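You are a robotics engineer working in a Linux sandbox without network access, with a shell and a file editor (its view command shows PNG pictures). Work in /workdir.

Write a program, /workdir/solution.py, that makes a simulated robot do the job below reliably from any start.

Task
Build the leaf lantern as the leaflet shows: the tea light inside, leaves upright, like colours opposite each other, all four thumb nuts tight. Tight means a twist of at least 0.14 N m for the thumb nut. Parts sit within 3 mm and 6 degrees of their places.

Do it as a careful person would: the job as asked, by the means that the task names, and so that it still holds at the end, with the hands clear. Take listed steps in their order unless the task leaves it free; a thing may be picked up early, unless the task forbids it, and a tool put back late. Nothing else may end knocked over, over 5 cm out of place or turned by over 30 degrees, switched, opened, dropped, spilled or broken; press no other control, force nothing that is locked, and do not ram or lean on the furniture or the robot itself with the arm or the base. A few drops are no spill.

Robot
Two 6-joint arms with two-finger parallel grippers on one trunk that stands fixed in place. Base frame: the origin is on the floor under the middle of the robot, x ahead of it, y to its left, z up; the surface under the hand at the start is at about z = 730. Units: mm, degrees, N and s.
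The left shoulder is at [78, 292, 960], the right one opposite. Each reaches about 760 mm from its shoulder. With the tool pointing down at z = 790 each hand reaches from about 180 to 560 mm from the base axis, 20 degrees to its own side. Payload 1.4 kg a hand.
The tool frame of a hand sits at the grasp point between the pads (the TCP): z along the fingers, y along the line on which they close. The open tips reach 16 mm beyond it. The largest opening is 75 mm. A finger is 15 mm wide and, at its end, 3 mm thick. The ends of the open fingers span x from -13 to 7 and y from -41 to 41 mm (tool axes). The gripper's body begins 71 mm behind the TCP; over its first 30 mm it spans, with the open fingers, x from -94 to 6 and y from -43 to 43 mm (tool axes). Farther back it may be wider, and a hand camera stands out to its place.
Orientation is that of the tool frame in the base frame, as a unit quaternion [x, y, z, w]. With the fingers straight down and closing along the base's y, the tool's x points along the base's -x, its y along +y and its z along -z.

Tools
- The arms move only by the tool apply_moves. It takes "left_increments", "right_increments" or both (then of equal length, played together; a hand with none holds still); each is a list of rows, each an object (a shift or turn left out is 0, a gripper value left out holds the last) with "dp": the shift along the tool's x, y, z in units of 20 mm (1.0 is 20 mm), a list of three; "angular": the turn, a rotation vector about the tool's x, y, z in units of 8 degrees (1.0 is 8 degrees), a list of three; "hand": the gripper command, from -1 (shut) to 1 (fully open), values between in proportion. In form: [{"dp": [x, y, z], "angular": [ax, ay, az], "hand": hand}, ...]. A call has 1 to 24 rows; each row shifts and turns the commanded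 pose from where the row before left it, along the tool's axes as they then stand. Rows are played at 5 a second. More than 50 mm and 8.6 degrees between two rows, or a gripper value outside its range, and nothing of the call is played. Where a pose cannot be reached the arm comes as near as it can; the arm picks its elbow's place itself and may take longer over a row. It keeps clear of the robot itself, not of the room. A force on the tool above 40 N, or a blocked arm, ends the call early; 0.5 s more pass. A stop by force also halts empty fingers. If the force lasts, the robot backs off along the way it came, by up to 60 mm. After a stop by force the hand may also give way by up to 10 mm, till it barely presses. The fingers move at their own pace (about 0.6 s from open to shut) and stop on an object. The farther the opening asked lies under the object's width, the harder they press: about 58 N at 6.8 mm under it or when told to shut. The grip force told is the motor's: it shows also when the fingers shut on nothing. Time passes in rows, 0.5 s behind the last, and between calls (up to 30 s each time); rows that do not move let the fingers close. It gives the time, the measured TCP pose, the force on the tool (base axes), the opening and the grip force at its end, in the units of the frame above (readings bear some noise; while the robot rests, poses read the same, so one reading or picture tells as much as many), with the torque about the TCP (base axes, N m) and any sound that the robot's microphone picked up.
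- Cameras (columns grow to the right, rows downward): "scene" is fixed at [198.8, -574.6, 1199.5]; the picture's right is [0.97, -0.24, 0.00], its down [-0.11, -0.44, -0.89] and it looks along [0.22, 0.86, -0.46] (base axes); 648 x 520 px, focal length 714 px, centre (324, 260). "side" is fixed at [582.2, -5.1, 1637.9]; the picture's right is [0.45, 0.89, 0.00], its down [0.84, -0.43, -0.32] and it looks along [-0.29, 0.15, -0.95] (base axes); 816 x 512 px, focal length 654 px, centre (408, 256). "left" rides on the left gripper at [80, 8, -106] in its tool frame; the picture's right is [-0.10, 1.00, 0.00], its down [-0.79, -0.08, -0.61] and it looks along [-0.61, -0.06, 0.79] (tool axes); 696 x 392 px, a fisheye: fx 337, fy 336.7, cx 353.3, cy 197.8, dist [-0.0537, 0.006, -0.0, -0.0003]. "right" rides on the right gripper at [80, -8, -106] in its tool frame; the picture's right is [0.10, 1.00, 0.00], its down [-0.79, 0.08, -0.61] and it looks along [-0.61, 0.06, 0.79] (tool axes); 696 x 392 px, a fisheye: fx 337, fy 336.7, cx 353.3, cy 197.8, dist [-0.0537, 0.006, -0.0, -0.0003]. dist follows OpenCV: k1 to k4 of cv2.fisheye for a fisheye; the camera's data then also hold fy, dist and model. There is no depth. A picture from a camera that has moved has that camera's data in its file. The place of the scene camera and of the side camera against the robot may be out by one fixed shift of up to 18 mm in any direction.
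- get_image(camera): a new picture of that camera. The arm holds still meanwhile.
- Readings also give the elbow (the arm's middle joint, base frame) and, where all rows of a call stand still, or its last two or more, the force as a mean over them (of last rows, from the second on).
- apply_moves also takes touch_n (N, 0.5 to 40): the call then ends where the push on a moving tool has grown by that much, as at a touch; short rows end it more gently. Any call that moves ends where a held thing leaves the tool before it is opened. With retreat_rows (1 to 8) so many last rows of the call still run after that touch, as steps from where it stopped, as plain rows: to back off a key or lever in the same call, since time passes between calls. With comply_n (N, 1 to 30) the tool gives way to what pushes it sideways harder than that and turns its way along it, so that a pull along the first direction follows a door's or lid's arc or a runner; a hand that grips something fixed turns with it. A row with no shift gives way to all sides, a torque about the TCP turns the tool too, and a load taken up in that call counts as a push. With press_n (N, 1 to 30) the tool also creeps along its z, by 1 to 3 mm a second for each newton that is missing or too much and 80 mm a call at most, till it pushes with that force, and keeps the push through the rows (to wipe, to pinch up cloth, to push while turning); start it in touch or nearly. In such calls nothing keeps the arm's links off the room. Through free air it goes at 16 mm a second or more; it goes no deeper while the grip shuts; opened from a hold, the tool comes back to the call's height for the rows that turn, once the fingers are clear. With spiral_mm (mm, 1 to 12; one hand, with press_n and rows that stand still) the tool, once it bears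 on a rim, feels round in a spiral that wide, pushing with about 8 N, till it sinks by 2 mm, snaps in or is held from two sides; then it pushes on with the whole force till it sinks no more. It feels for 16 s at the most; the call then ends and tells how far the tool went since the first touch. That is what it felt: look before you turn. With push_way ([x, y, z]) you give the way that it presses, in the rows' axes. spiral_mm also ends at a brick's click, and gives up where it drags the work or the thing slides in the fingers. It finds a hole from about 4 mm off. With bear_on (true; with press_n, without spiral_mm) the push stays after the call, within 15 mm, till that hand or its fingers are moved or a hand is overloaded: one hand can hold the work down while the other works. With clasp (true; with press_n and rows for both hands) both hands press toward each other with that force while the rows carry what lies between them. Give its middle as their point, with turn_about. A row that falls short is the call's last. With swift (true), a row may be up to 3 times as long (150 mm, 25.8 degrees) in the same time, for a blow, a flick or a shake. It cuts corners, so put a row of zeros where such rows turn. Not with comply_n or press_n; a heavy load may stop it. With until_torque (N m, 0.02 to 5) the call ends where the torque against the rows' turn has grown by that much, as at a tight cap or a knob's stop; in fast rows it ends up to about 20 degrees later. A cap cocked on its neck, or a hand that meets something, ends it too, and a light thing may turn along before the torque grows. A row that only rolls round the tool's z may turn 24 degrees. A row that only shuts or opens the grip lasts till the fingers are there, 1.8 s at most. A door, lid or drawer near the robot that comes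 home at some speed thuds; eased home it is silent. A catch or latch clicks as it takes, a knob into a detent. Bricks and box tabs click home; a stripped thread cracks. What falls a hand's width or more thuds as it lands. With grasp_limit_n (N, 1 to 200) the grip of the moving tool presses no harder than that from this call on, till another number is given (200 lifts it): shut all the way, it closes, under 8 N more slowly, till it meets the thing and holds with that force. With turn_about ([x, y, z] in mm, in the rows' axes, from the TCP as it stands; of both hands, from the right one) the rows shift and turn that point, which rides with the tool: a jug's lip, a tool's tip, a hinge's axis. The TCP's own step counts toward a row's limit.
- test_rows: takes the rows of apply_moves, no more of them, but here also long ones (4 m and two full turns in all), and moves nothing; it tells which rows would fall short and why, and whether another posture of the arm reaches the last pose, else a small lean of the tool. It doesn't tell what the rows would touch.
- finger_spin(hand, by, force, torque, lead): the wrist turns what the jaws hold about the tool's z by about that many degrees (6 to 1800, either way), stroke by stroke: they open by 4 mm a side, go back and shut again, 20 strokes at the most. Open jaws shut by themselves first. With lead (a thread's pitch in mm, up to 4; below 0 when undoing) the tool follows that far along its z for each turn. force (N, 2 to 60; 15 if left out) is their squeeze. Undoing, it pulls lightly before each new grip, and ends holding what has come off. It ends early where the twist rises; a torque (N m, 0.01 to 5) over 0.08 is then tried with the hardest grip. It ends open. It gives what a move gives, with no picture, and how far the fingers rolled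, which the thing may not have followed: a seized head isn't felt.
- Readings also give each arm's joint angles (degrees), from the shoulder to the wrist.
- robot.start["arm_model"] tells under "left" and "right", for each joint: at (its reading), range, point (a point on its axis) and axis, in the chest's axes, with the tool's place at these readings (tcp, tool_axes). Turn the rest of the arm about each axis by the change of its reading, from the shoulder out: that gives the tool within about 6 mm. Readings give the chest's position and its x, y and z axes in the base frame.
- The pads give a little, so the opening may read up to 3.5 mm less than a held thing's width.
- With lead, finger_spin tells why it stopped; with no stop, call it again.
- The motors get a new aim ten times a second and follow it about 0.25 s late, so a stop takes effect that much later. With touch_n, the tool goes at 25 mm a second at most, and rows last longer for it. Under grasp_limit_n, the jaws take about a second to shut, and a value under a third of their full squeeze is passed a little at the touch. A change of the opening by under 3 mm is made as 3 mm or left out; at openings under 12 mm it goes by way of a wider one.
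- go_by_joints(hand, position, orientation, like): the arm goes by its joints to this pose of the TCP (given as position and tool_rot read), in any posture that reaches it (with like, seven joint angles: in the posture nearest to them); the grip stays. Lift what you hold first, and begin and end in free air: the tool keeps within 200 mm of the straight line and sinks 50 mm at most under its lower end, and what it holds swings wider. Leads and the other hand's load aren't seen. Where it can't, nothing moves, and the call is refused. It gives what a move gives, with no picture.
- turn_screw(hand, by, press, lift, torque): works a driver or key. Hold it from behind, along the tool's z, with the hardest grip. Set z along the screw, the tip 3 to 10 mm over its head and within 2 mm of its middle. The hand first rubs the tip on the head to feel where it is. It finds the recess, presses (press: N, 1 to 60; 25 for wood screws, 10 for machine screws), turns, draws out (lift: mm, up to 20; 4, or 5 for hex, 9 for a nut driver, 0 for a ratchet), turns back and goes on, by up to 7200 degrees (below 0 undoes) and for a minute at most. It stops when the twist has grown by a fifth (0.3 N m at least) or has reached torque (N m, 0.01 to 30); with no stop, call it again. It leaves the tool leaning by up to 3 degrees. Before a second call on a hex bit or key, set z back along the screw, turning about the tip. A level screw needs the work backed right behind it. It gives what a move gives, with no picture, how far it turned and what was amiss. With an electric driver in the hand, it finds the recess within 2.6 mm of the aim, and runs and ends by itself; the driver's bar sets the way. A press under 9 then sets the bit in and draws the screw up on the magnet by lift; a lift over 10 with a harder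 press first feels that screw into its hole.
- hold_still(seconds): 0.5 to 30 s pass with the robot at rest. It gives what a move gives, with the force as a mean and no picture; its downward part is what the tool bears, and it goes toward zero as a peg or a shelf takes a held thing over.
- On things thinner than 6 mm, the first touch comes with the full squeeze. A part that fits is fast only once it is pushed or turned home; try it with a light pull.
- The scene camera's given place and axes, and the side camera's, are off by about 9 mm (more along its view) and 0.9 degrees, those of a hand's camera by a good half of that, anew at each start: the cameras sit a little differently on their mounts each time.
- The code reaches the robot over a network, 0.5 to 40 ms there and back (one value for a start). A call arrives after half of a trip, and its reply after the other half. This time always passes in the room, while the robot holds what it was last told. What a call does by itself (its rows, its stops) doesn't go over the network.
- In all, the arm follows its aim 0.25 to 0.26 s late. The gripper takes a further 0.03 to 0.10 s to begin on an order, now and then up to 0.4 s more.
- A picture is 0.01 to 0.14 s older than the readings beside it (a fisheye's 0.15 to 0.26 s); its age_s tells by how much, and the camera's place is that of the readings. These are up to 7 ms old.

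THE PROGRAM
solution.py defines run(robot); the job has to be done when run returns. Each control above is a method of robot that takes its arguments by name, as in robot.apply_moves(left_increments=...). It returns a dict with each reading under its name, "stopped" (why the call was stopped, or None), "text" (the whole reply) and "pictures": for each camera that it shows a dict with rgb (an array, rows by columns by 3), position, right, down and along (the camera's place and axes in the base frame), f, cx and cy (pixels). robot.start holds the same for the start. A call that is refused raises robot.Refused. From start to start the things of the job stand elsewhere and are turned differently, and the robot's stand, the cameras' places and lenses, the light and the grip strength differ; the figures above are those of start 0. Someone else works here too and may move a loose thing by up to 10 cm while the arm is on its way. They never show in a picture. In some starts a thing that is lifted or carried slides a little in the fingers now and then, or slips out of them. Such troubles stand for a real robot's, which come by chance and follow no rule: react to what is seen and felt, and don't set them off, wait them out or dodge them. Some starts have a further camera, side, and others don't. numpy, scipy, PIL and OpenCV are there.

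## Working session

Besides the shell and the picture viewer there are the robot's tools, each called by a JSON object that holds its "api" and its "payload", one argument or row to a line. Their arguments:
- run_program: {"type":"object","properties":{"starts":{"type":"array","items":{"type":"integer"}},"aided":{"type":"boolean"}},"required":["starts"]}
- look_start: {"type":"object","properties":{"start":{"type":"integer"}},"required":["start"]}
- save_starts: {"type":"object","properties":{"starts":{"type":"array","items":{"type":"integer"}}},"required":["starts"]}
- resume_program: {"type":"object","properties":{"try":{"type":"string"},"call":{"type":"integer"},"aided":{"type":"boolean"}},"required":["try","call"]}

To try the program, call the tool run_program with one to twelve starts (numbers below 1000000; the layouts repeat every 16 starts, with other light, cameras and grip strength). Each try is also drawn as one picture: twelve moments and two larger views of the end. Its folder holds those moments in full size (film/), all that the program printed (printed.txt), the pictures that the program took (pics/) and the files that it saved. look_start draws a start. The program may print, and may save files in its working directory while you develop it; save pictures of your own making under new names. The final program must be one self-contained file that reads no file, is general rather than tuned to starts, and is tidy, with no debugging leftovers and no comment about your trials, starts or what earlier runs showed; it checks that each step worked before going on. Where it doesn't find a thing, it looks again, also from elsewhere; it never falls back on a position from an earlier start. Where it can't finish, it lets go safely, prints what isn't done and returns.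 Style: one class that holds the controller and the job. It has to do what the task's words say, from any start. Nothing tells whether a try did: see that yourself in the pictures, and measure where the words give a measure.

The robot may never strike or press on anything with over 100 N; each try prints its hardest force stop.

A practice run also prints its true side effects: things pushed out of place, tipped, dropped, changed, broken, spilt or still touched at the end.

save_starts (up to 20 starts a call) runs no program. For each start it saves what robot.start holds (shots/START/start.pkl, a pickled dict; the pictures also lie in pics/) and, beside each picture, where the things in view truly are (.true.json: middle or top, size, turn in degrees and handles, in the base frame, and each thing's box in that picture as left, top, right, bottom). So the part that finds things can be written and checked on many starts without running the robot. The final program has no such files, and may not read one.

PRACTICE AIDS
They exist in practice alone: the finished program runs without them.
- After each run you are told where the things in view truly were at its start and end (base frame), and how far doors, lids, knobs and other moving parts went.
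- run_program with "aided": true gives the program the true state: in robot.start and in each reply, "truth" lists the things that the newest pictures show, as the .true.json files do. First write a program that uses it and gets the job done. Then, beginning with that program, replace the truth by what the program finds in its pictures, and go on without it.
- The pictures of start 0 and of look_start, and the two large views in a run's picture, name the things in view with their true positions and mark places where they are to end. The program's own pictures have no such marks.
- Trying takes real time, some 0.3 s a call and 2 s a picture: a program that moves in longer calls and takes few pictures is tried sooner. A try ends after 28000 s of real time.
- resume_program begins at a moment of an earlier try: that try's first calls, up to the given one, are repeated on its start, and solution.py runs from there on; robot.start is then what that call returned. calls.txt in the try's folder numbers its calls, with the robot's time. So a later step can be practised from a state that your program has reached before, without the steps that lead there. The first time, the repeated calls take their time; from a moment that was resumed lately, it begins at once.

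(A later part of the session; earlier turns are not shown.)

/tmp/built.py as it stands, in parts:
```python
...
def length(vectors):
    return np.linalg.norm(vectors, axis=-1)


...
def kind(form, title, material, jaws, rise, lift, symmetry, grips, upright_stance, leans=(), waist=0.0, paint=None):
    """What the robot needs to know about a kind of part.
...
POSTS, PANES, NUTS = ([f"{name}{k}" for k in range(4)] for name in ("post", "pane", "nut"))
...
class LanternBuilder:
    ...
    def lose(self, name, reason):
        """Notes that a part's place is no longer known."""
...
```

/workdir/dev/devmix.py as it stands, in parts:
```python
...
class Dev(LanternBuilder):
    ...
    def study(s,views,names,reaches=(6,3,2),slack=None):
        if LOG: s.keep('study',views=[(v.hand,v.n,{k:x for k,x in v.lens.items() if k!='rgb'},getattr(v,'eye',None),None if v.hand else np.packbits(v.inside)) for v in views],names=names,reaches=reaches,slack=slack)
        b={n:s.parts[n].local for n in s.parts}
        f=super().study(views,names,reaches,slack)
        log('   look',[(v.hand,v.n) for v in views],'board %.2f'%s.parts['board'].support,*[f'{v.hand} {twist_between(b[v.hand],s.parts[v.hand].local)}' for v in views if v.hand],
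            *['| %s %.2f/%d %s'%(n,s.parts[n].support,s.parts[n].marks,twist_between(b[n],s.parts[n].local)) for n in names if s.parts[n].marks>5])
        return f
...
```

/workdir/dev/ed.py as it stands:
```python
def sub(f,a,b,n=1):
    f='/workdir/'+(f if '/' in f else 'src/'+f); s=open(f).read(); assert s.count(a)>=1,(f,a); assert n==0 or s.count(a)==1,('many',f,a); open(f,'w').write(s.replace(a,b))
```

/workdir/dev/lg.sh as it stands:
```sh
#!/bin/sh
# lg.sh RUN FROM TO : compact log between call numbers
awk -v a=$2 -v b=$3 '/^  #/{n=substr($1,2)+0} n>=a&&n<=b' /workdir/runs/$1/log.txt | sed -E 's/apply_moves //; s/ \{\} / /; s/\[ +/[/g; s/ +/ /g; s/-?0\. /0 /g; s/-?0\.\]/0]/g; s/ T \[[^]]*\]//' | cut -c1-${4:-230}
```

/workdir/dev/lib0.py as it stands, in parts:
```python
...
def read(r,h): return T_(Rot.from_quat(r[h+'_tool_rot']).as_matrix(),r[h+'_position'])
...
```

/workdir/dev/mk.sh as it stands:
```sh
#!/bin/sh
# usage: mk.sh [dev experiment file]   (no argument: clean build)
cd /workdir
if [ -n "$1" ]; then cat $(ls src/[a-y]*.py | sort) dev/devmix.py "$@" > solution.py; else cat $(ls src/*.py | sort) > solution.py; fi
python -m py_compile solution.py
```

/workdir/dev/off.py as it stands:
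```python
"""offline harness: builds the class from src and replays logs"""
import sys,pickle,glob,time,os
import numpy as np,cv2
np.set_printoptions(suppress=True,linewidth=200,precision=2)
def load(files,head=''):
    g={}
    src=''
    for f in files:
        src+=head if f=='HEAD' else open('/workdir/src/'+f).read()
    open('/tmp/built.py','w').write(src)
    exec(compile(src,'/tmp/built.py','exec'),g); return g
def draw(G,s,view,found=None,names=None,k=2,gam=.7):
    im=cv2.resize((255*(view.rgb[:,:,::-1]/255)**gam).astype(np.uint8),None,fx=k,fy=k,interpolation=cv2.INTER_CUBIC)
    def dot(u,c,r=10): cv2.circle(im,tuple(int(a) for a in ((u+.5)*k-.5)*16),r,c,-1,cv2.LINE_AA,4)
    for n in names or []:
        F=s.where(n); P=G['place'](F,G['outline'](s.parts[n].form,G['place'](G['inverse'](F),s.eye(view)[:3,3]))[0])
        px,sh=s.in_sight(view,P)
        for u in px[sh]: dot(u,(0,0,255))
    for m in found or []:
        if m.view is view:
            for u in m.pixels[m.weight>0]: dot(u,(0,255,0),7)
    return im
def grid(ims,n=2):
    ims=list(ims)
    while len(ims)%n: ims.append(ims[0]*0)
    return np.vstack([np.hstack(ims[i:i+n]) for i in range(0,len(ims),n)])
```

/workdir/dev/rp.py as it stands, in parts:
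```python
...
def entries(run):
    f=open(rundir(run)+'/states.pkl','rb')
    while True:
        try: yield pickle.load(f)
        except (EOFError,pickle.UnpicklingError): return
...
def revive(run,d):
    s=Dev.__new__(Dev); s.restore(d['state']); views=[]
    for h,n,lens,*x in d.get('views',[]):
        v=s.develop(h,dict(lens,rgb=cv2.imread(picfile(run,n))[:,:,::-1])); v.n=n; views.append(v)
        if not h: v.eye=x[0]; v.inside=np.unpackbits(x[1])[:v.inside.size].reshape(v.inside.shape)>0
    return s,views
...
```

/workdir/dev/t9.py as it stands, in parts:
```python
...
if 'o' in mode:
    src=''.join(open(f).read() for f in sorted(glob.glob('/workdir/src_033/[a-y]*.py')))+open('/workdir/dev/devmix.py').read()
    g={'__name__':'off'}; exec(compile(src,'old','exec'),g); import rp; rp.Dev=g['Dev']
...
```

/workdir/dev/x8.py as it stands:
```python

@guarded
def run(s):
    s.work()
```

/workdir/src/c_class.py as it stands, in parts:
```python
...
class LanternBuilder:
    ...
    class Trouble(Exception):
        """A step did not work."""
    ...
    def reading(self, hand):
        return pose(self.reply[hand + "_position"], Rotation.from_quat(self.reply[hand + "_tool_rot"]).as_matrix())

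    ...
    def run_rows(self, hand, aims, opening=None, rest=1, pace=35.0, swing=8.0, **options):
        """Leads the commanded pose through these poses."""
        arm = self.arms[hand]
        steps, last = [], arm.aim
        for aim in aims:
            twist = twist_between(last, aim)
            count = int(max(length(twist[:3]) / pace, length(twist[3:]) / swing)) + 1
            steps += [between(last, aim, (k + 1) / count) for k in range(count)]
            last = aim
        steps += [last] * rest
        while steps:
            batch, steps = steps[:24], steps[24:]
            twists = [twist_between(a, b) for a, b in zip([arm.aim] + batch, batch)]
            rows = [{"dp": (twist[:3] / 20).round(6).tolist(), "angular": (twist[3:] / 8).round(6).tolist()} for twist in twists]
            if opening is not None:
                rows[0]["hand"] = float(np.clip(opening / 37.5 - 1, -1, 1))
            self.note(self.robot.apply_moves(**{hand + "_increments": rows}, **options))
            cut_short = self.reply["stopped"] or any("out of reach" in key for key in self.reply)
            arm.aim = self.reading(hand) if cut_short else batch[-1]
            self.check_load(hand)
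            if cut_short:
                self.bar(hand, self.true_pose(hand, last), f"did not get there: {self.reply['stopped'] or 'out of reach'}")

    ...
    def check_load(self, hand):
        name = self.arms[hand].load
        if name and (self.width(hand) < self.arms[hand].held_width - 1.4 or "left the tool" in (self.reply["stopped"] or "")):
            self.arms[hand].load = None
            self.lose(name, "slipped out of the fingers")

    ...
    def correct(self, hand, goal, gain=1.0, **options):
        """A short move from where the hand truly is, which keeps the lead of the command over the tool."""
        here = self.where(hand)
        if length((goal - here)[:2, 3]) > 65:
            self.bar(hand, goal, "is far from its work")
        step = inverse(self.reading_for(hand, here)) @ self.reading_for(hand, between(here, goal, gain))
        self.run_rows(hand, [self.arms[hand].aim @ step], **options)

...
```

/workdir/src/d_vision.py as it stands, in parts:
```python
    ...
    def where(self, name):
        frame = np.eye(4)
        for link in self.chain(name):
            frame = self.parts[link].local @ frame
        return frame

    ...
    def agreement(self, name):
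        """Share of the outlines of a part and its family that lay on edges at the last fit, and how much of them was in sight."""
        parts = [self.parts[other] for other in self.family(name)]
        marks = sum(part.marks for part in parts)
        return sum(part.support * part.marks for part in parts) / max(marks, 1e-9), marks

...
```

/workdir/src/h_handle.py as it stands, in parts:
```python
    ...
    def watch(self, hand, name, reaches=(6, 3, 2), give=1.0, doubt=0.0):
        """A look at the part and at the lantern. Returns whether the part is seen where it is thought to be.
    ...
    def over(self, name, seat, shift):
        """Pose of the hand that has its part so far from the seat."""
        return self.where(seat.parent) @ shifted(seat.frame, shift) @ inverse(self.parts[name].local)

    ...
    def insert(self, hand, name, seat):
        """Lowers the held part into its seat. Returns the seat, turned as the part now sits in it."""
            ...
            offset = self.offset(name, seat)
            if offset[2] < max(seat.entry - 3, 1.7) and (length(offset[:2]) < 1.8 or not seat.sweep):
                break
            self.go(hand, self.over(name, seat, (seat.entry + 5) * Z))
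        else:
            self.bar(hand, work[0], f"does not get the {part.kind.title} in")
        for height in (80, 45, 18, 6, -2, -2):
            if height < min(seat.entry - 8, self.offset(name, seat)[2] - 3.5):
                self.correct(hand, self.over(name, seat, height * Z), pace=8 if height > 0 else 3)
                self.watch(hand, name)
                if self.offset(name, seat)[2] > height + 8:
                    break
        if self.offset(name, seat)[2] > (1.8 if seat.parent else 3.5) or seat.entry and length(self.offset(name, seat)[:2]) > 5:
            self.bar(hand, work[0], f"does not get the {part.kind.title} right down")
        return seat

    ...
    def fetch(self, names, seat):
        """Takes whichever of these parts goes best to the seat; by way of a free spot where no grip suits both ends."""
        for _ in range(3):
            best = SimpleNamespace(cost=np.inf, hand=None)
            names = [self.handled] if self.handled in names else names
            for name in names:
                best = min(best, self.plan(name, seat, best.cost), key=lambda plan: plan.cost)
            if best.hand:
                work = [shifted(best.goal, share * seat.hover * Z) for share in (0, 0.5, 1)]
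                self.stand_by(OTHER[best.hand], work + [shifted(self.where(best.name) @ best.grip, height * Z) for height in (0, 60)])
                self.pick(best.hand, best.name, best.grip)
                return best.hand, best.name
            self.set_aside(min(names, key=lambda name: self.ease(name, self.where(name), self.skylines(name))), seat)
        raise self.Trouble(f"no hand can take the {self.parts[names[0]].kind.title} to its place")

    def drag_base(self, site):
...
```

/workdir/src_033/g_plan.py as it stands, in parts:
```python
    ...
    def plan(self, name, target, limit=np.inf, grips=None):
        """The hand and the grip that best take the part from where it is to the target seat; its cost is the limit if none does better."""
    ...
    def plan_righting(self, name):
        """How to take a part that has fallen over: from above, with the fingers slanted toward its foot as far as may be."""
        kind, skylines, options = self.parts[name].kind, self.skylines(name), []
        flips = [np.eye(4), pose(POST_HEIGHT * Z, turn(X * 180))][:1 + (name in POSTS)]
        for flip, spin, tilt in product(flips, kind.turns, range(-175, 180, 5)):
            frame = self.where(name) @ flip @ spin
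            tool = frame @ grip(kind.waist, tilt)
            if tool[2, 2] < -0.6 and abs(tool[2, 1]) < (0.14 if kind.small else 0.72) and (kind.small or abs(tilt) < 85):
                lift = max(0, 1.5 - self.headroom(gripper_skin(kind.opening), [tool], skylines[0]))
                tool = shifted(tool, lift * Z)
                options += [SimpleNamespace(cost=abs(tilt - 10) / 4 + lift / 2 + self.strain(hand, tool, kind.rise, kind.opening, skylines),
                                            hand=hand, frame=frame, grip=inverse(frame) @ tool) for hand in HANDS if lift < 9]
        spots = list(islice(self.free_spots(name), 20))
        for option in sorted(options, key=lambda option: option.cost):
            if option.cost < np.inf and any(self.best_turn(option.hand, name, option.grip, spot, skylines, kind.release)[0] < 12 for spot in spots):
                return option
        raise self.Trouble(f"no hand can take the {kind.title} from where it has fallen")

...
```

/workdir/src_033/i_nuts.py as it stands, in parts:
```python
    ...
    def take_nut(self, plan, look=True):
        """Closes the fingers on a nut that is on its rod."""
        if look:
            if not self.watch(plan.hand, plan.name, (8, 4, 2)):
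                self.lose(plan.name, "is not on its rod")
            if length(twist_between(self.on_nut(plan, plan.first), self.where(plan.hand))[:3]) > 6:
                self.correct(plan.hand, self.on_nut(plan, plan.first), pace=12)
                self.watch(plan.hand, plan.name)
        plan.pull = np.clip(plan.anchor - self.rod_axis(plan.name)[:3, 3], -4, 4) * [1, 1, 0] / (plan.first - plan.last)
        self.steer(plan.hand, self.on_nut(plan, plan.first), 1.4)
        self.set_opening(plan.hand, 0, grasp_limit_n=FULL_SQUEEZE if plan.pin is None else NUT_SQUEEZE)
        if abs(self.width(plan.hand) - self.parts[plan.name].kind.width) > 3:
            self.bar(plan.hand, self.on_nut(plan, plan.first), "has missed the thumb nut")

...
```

```bash
cd /workdir; for r in 033_start79 033_start75 033_start66; do n=$(grep -m1 "TROUBLE.*slipped" runs/$r/log.txt | cut -d' ' -f3); echo "== $r $n"; sh dev/lg.sh $r $((n-3)) $((n+14)) 200 | grep -v "look\|<< offset\|^>> back\|<< plan \|^>> travel" | cut -c1-170 | head -14; done
```

```text
== 033_start79 113
 #111 right 6 t 166.9 w 19.6 F [-0.1, -0.1, -0.9] 
>> insert right nut3 seat<[-88.2 -129.2 0 ] z[0 0 1.] yaw 4>
 #113 right 7 t 168.9 w 0.0 F [-0.3, -0.1, 0.7] stopped in row 7 (right hand): the held thing left the tool; the commanded pose is now the measured one 
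>> lose nut3 slipped out of the fingers
!! TROUBLE 113 the thumb nut slipped out of the fingers
>> recover
 #114 right 1 t 169.8 w 32.0 F [-0.7, -0.2, 0.6] 
>> clear_site
>> search nut3
 #115 right 5 t 171.7 w 74.5 F [0.0, -0.9, -1.4] 
 #117 left 20 t 176.3 w 75.0 F [-0.4, 0.7, -0.2] 
 #119 right 15 t 180.0 w 74.5 F [1.6, 0.3, 0.7] 
 #121 left 20 t 186.2 w 75.0 F [0.0, 1.0, 0.8] 
 #122 right 21 t 190.9 w 74.5 F [0.8, -0.1, 0.7] 
== 033_start75 83
 #81 right 5 t 138.6 w 20.3 F [-0.1, 0.0, -0.5] 
>> insert right nut0 seat<[-104.2 -81.2 0 ] z[0 0 1.] yaw -0>
 #83 right 11 t 141.3 w 0.0 F [-1.2, -1.1, 0.4] stopped in row 11 (right hand): the held thing left the tool; the commanded pose is now the measured one 
>> lose nut0 slipped out of the fingers
!! TROUBLE 83 the thumb nut slipped out of the fingers
>> recover
 #84 right 1 t 142.3 w 31.8 F [0.0, 0.3, 0.0] 
>> clear_site
>> search nut0
 #85 right 6 t 144.2 w 74.9 F [0.6, 0.2, -0.8] 
 #87 left 20 t 148.9 w 74.9 F [-1.1, -0.3, 0.5] 
 #89 right 15 t 152.6 w 74.9 F [-0.9, -0.1, 0.1] 
 #91 left 20 t 159.0 w 74.9 F [1.8, 0.5, 0.4] 
 #92 right 21 t 163.8 w 74.9 F [1.3, 0.2, 0.9] 
== 033_start66 942
 #940 right 1 {'grasp_limit_n': 200} t 1040.5 w 19.6 F [-0.3, 0.6, 0.6] 
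 #942 right 6 t 1041.8 w 0.0 F [-1.0, 0.8, -0.9] stopped in row 5 (right hand): the held thing left the tool; the commanded pose is now the measured one 
>> lose nut1 slipped out of the fingers
!! TROUBLE 942 the thumb nut slipped out of the fingers
>> recover
 #943 right 1 t 1042.8 w 31.8 F [0.2, 0.2, -0.7] 
>> install [nut0 nut1 nut2 nut3] seat<[-50 -50 122.6] z[0 0 1.] yaw 0>
>> search nut1
 #944 right 13 t 1047.4 w 75.1 F [-0.8, -1.5, 0.2] 
 #946 left 9 t 1049.9 w 75.1 F [-2.1, 1.6, -0.5] 
 #948 right 15 t 1053.6 w 75.1 F [1.8, 2.1, -0.6] 
 #950 left 20 t 1060.3 w 75.1 F [1.8, 0.5, 0.6] 
 #951 right 21 t 1065.0 w 75.1 F [0.1, 0.3, -0.8] 
<< locate nut1 True 2.6s
```

```bash
cd /workdir; cat > /tmp/e.py <<'E'
import sys; sys.path.insert(0,'/workdir/dev')
from ed import sub
H='h_handle.py'
sub('c_class.py','''            cut_short = self.reply["stopped"] or any("out of reach" in key for key in self.reply)
            arm.aim = self.reading(hand) if cut_short else batch[-1]
            self.check_load(hand)
            if cut_short:
''','''            fell_short = any("out of reach" in key for key in self.reply)
            arm.aim = self.reading(hand) if fell_short or self.reply["stopped"] else batch[-1]
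            self.check_load(hand)
            if fell_short and aims or self.reply["stopped"]:
''')
sub(H,'''                self.correct(hand, self.over(name, seat, height * Z), pace=8 if height > 0 else 3)
''','''                self.correct(hand, self.over(name, seat, height * Z), pace=8 if height > 0 else 3, touch_n=16)
''')
sub(H,'''        raise self.Trouble(f"no hand can take the {self.parts[names[0]].kind.title} to its place")
''','''        self.lose(self.handled, "can't be brought to its place by either hand")
''')
sub('g_plan.py','''        raise self.Trouble(f"no hand can take the {kind.title} from where it has fallen")''','''        self.lose(name, "lies where no hand can take it")''')
sub('i_nuts.py','''            if not self.watch(plan.hand, plan.name, (8, 4, 2)):
''','''            if not self.watch(plan.hand, plan.name, (10, 6, 3, 2)) and self.turned[plan.name] < 2:
''')
E
python /tmp/e.py; cat dev/dry.py | head -50; cat dev/sv.py | head -20; cat dev/t3.py | head -20
```

```text
"""kinematic dry run of the planners: dry.py layout..."""
from rp import *
import json
class Fake:
    def __init__(s,start): s.start=start; s.n=0
def truth_of(L):
    T={}
    for f in glob.glob(f'/workdir/shots/{L}/pics/*.true.json'):
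        d=json.load(open(f))
        for t in (d if isinstance(d,list) else d['things']): T[(t['name'],tuple(t['centre']))]=t
    return list(T.values())
class Dry(Dev):
    def keep(s,*a,**k): pass
    def mark(s,t=''): pass
    def survey(s): pass
    def run_rows(s,hand,aims,opening=None,**k):
        A=s.arms[hand]; r=dict(s.reply)
        for a in aims:
            m=joints_of(hand,a)[1]
            if m<0: print('   REACH',hand,'%.0f'%m,brief(a))
        if aims: A.aim=aims[-1]; r[hand+'_position']=A.aim[:3,3]; r[hand+'_tool_rot']=Rotation.from_matrix(A.aim[:3,:3]).as_quat()
        if opening is not None: r[hand+'_grip_width']=opening
        r[hand+'_torque']=[0,0,.3 if 'swing' in k and k['swing']==12.4 and len(aims)<4 else 0]
        s.note(r)
    def close_on(s,hand,name,*a): s.set_opening(hand,s.parts[name].kind.width)
    def watch(s,hand,name,*a,**k):
        if name in NUTS and s.parts[name].parent=='base': s.parts[name].local=pose([*s.parts[name].local[:2,3],NUT_DOWN])
        return True
    def pick(s,hand,name,grip):
        s.out.append(f"{name}:{hand[0]}{lean_of(grip@np.diag([-1,1,-1,1])):.0f}"+(f"r{np.degrees(grip[2,1]):.0f}" if abs(grip[2,1])>.01 else '')); super().pick(hand,name,grip)
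    def set_aside(s,*a): s.out.append('ASIDE'); super().set_aside(*a)
    def lookout(s,*a):
        r=super().lookout(*a)
        if r is None: s.out.append('(blind)')
        return r
    def plan_strokes(s,n,p):
        r=super().plan_strokes(n,p); s.out.append(f"[{r.hand[0]}{r.first-r.last:.0f} "+('NOPIN' if r.pin is None else f"pin{lean_of(r.pin@np.diag([-1,1,-1,1])):.0f}")+f" c{r.cost:.0f}]"); return r
    def stroke(s,plan,*a):
        super().stroke(plan,*a); return .4*(s.turned[plan.name]>5.7)
    def take_nut(s,plan,look=True): s.go(plan.hand,s.on_nut(plan,plan.first))
    def drag_base(s,site): s.out.append('drag'); super().drag_base(site)
    def choose_site(s):
        r=super().choose_site(); s.out.append(f"site{place(inverse(s.where('platform')),r[:3,3])[:2].round()} board{r[:2,3].round()}"); return r
    def attempt(s,step,*a):
        try: return step(*a)
        except s.Trouble as e: s.out.append('TROUBLE '+str(e)); raise
def make(L):
    st=pickle.load(open(f'/workdir/shots/{L}/start.pkl','rb')); s=Dry(Fake(st)); s.out=[]; tr=truth_of(L)
    o=np.array([*{0:(350,122),7:(350,122),1:(450,-28),2:(450,-28),3:(400,22),4:(400,-28),13:(400,-28),5:(500,22),6:(350,-28),8:(450,22),9:(400,72),10:(450,122),11:(500,-78),12:(500,-28),15:(500,-28),14:(350,22)}[int(L)%16],739.])
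    for h in HANDS:
from rp import *
import re
for run in sys.argv[1:]:
  for R in sorted(glob.glob(f'/workdir/runs/{run}*')):
    run=os.path.basename(R)
    if not os.path.exists(R+'/states.pkl'): continue
    for d in entries(run):
        if d['tag']=='study' and len(d['views'])>6: break
    else: continue
    s,views=revive(run,d); old={}
    for n in ('roof','dome','light',*NUTS):
        if n in s.parts: old[n]=s.where(n); s.missing[n]=s.parts.pop(n)
    o=[]
    for n in list(s.missing):
        ok=s.locate(n,views,False)
        if ok:
            p=s.parts[n]; sh=[s.materials(v)[p.kind.material] for v in views]; si=[s.in_sight(v,place(s.where(n),p.kind.paint),n) for v in views]
            c=np.concatenate([im[tuple(px[k].round().astype(int).T[::-1])] for im,(px,k) in zip(sh,si)])
            s.fit(views,{n:(p.local,np.eye(6)*1e-4)},[n],(2,))
            o.append('%s d%.1f s%.2f c%.2f'%(n,min(length((s.where(n)-f)[:3,3]) for f in old.values()),p.support,c.mean()))
from rp import *
for R in sorted(glob.glob('/workdir/runs/%s*'%sys.argv[1])):
    run=os.path.basename(R); o=[]
    for d in entries(run):
        if d['tag']=='mark' and 'roof' in d['state']['parts'] and d['state']['parts']['roof']['parent']=='base':
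            b=d['state']['parts']['base']['local']; o.append('%.0f,%.0f/%.0f'%(b[0,3],b[1,3],yaw_of(b)))
    if o: print(run[4:],*o[:10],sep='  ')
```

```bash
cd /workdir; python - <<'E'
import sys; sys.path.insert(0,'/workdir/dev')
from ed import sub
sub('h_handle.py','''        self.lose(self.handled, "can't be brought to its place by either hand")
''','''        raise self.Trouble(f"no hand can take the {self.parts[names[0]].kind.title} to its place")
''')
E
cd dev; (python dry.py 6 11 14 > /tmp/d1.txt 2>&1 &  python sv.py 033_start7 > /tmp/d2.txt 2>&1; python dry.py 10 >> /tmp/d2.txt 2>&1; wait); cut -c1-420 /tmp/d1.txt /tmp/d2.txt
```

```text
6 [350. -28.] 73s site[405. -28.] board[55.  0.] ASIDE light:r30 light:r25 (blind) post0:r20 post3:l20 post2:l20 post1:l20 pane0:r25 pane1:r20 pane2:r15 pane3:r15 roof:l20 nut1:r10 [r180 NOPIN c51] nut3:r10 [l180 NOPIN c50] nut0:l40 [l135 NOPIN c54] nut2:r0 [r180 NOPIN c50] [r90 pin40 c26] [l135 pin40 c25] [l90 pin40 c27] [r180 pin40 c23] [r90 pin40 c26] [l135 pin40 c25] [l90 pin40 c27] [r180 pin40 c23] dome:r10
11 [500. -78.] 72s site[415. -40.] board[-85.  38.] light:r25 ASIDE nut0:l30 ASIDE nut1:r10 ASIDE nut3:r10 drag post0:r30 post3:l25 post2:l25 post1:l20 pane1:r25 pane0:r20 pane3:r20r17 pane2:r12r7 roof:l30 nut2:r10 [r180 NOPIN c51] nut0:l10 [l180 NOPIN c51] nut3:r20 [l135 NOPIN c56] nut1:r10 [r180 NOPIN c50] [r90 pin40 c26] [l135 pin40 c26] [l90 pin40 c27] [r135 pin40 c24] [r90 pin40 c26] [l135 pin40 c26] [l90 pin40 
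14 [350.  22.] 65s site[395. -40.] board[ 45. -62.] light:l25 ASIDE nut1:l10 drag (blind) post0:r25 post2:l20 post3:l20 post1:l20 pane0:r20 pane1:r15 pane2:r15 pane3:r15 roof:l20 nut2:r10 [r180 NOPIN c50] nut0:l10 [l180 NOPIN c51] nut1:l20 [l135 NOPIN c55] nut3:r15 [r180 NOPIN c50] [r90 pin40 c26] [l135 pin40 c25] [l90 pin40 c27] [r180 pin40 c24] [r90 pin40 c26] [l135 pin40 c25] [l90 pin40 c27] [r180 pin40 c24] base:
033_start70|roof d0.0 s0.99 c0.87|dome d0.0 s0.93 c0.92|light d0.0 s0.91 c0.92|nut0 d0.0 s0.95 c0.90|nut1 d0.0 s0.95 c0.99|nut2 d0.0 s0.95 c0.95|nut3 d0.0 s0.93 c0.99
033_start71|roof d0.0 s0.99 c0.86|dome d0.0 s0.87 c0.94|light d0.0 s0.74 c0.95|nut0 d0.0 s0.98 c1.00|nut1 d0.0 s0.92 c0.87|nut2 d0.0 s0.87 c0.99|nut3 d0.0 s0.87 c0.99
033_start72|roof d0.0 s0.98 c0.81|dome d0.0 s0.81 c0.95|light d0.0 s0.92 c0.93|nut0 d0.0 s0.92 c1.00|nut1 d0.0 s0.92 c1.00|nut2 d0.0 s0.91 c1.00|nut3 d0.0 s0.90 c1.00
033_start73|roof d0.0 s0.99 c0.82|dome d0.0 s0.84 c0.94|light d0.0 s0.91 c0.91|nut0 d0.0 s0.96 c0.98|nut1 d0.0 s0.94 c1.00|nut2 d0.0 s0.93 c1.00|nut3 d0.0 s0.89 c0.82
033_start74|roof d0.0 s0.99 c0.82|dome d0.0 s0.82 c0.91|light d0.0 s0.81 c0.91|nut0 d0.0 s0.93 c0.90|nut1 d0.0 s0.91 c0.97|nut2 d0.0 s0.90 c1.00|nut3 d0.0 s0.90 c1.00
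033_start75|roof d0.0 s0.99 c0.80|dome d0.0 s0.80 c0.84|light d0.0 s0.82 c0.95|nut0 d0.0 s0.92 c0.97|nut1 d0.0 s0.92 c0.99|nut2 d0.0 s0.92 c0.99|nut3 d0.0 s0.90 c0.92
033_start76|roof d0.0 s0.97 c0.89|dome d0.0 s0.81 c0.95|light d0.0 s0.85 c0.92|nut0 d0.0 s0.96 c0.99|nut1 d0.0 s0.93 c1.00|nut2 d0.0 s0.91 c1.00|nut3 d0.0 s0.90 c1.00
033_start79|roof d0.0 s0.97 c0.83|dome d0.0 s0.84 c0.95|light d0.0 s0.83 c0.95|nut0 d0.0 s0.95 c1.00|nut1 d0.0 s0.94 c1.00|nut2 d0.0 s0.91 c1.00|nut3 d0.0 s0.91 c1.00
10 [450. 122.] 80s site[375.  20.] board[ -75. -102.] light:l25 ASIDE nut0:l10 ASIDE nut2:l10 ASIDE nut3:r10 drag post1:l25 post0:l20 post2:l20 post3:l20 pane0:r25 pane1:r25 pane2:r20 pane3:r50 roof:l20 nut3:r10 [r180 NOPIN c51] nut0:l10 [l180 NOPIN c50] nut1:l10 [l180 NOPIN c50] nut2:l0 [r180 NOPIN c50] [r135 pin40 c25] [l180 pin40 c22] [l90 pin40 c25] [r135 pin40 c23] [r135 pin40 c25] [l180 pin40 c22] [l90 pin40 c2
```

```bash
cd /workdir/dev; cat > t10.py <<'E'
from rp import *
import rp
src=''.join(open(f).read() for f in sorted(glob.glob('/workdir/src_033/[a-y]*.py')))+open('/workdir/dev/devmix.py').read()
g={'__name__':'off'}; exec(compile(src,'old','exec'),g); NEW=rp.Dev
for run in sys.argv[1:]:
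    R=[]
    for k,d in enumerate(entries(run)):
        if d['tag']!='study' or not d['views'][0][0] or k%4 or 'roof' not in d['state']['parts']: continue
        n=d['names'][0]
        if not(n in NUTS+['roof','base','dome']) or 'roof' not in d['names']: continue
        o=[]
        for cls in (g['Dev'],NEW):
            rp.Dev=cls; s,views=revive(run,pickle.loads(pickle.dumps(d))); t=time.time(); s.study(views,d['names'],d['reaches'],d['slack'])
            o.append((s.where(n)[:3,3]-s.where(views[0].hand)[:3,3],s.parts[n].support,*s.agreement('base'),time.time()-t))
        R.append([length(o[0][0]-o[1][0]),*o[0][1:],*o[1][1:]])
    R=np.array(R); print(run,len(R),'diff, old(sup,agree,marks,t), new(...)'); print(np.percentile(R,[3,20,50,80,97],axis=0))
E
python t10.py 033_start75 > /tmp/d1.txt 2>&1 & python t10.py 033_start71 > /tmp/d2.txt 2>&1; wait; cat /tmp/d1.txt /tmp/d2.txt
```

```text
033_start75 43 diff, old(sup,agree,marks,t), new(...)
[[  0.     0.68   0.78 160.28   0.15   0.68   0.86 178.02   0.18]
 [  0.01   0.85   0.81 201.64   0.22   0.83   0.91 226.11   0.3 ]
 [  0.01   0.9    0.86 438.08   0.35   0.9    0.93 355.45   0.38]
 [  0.04   0.92   0.9  540.     0.45   0.93   0.95 479.83   0.49]
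 [  0.07   0.97   0.94 828.92   1.08   0.98   0.97 804.89   0.91]]
033_start71 42 diff, old(sup,agree,marks,t), new(...)
[[  0.     0.76   0.78  55.83   0.16   0.76   0.87  57.61   0.18]
 [  0.01   0.82   0.81 304.4    0.23   0.84   0.9  283.74   0.26]
 [  0.02   0.89   0.85 453.82   0.38   0.91   0.92 367.9    0.47]
 [  0.05   0.94   0.88 642.61   0.52   0.94   0.94 556.15   0.61]
 [  0.18   0.97   0.94 792.71   0.92   0.97   0.97 727.25   1.06]]
```

```bash
cd /workdir; sh dev/mk.sh dev/x8.py; rm -rf src_034; cp -r src src_034
```

```text
(no output)
```

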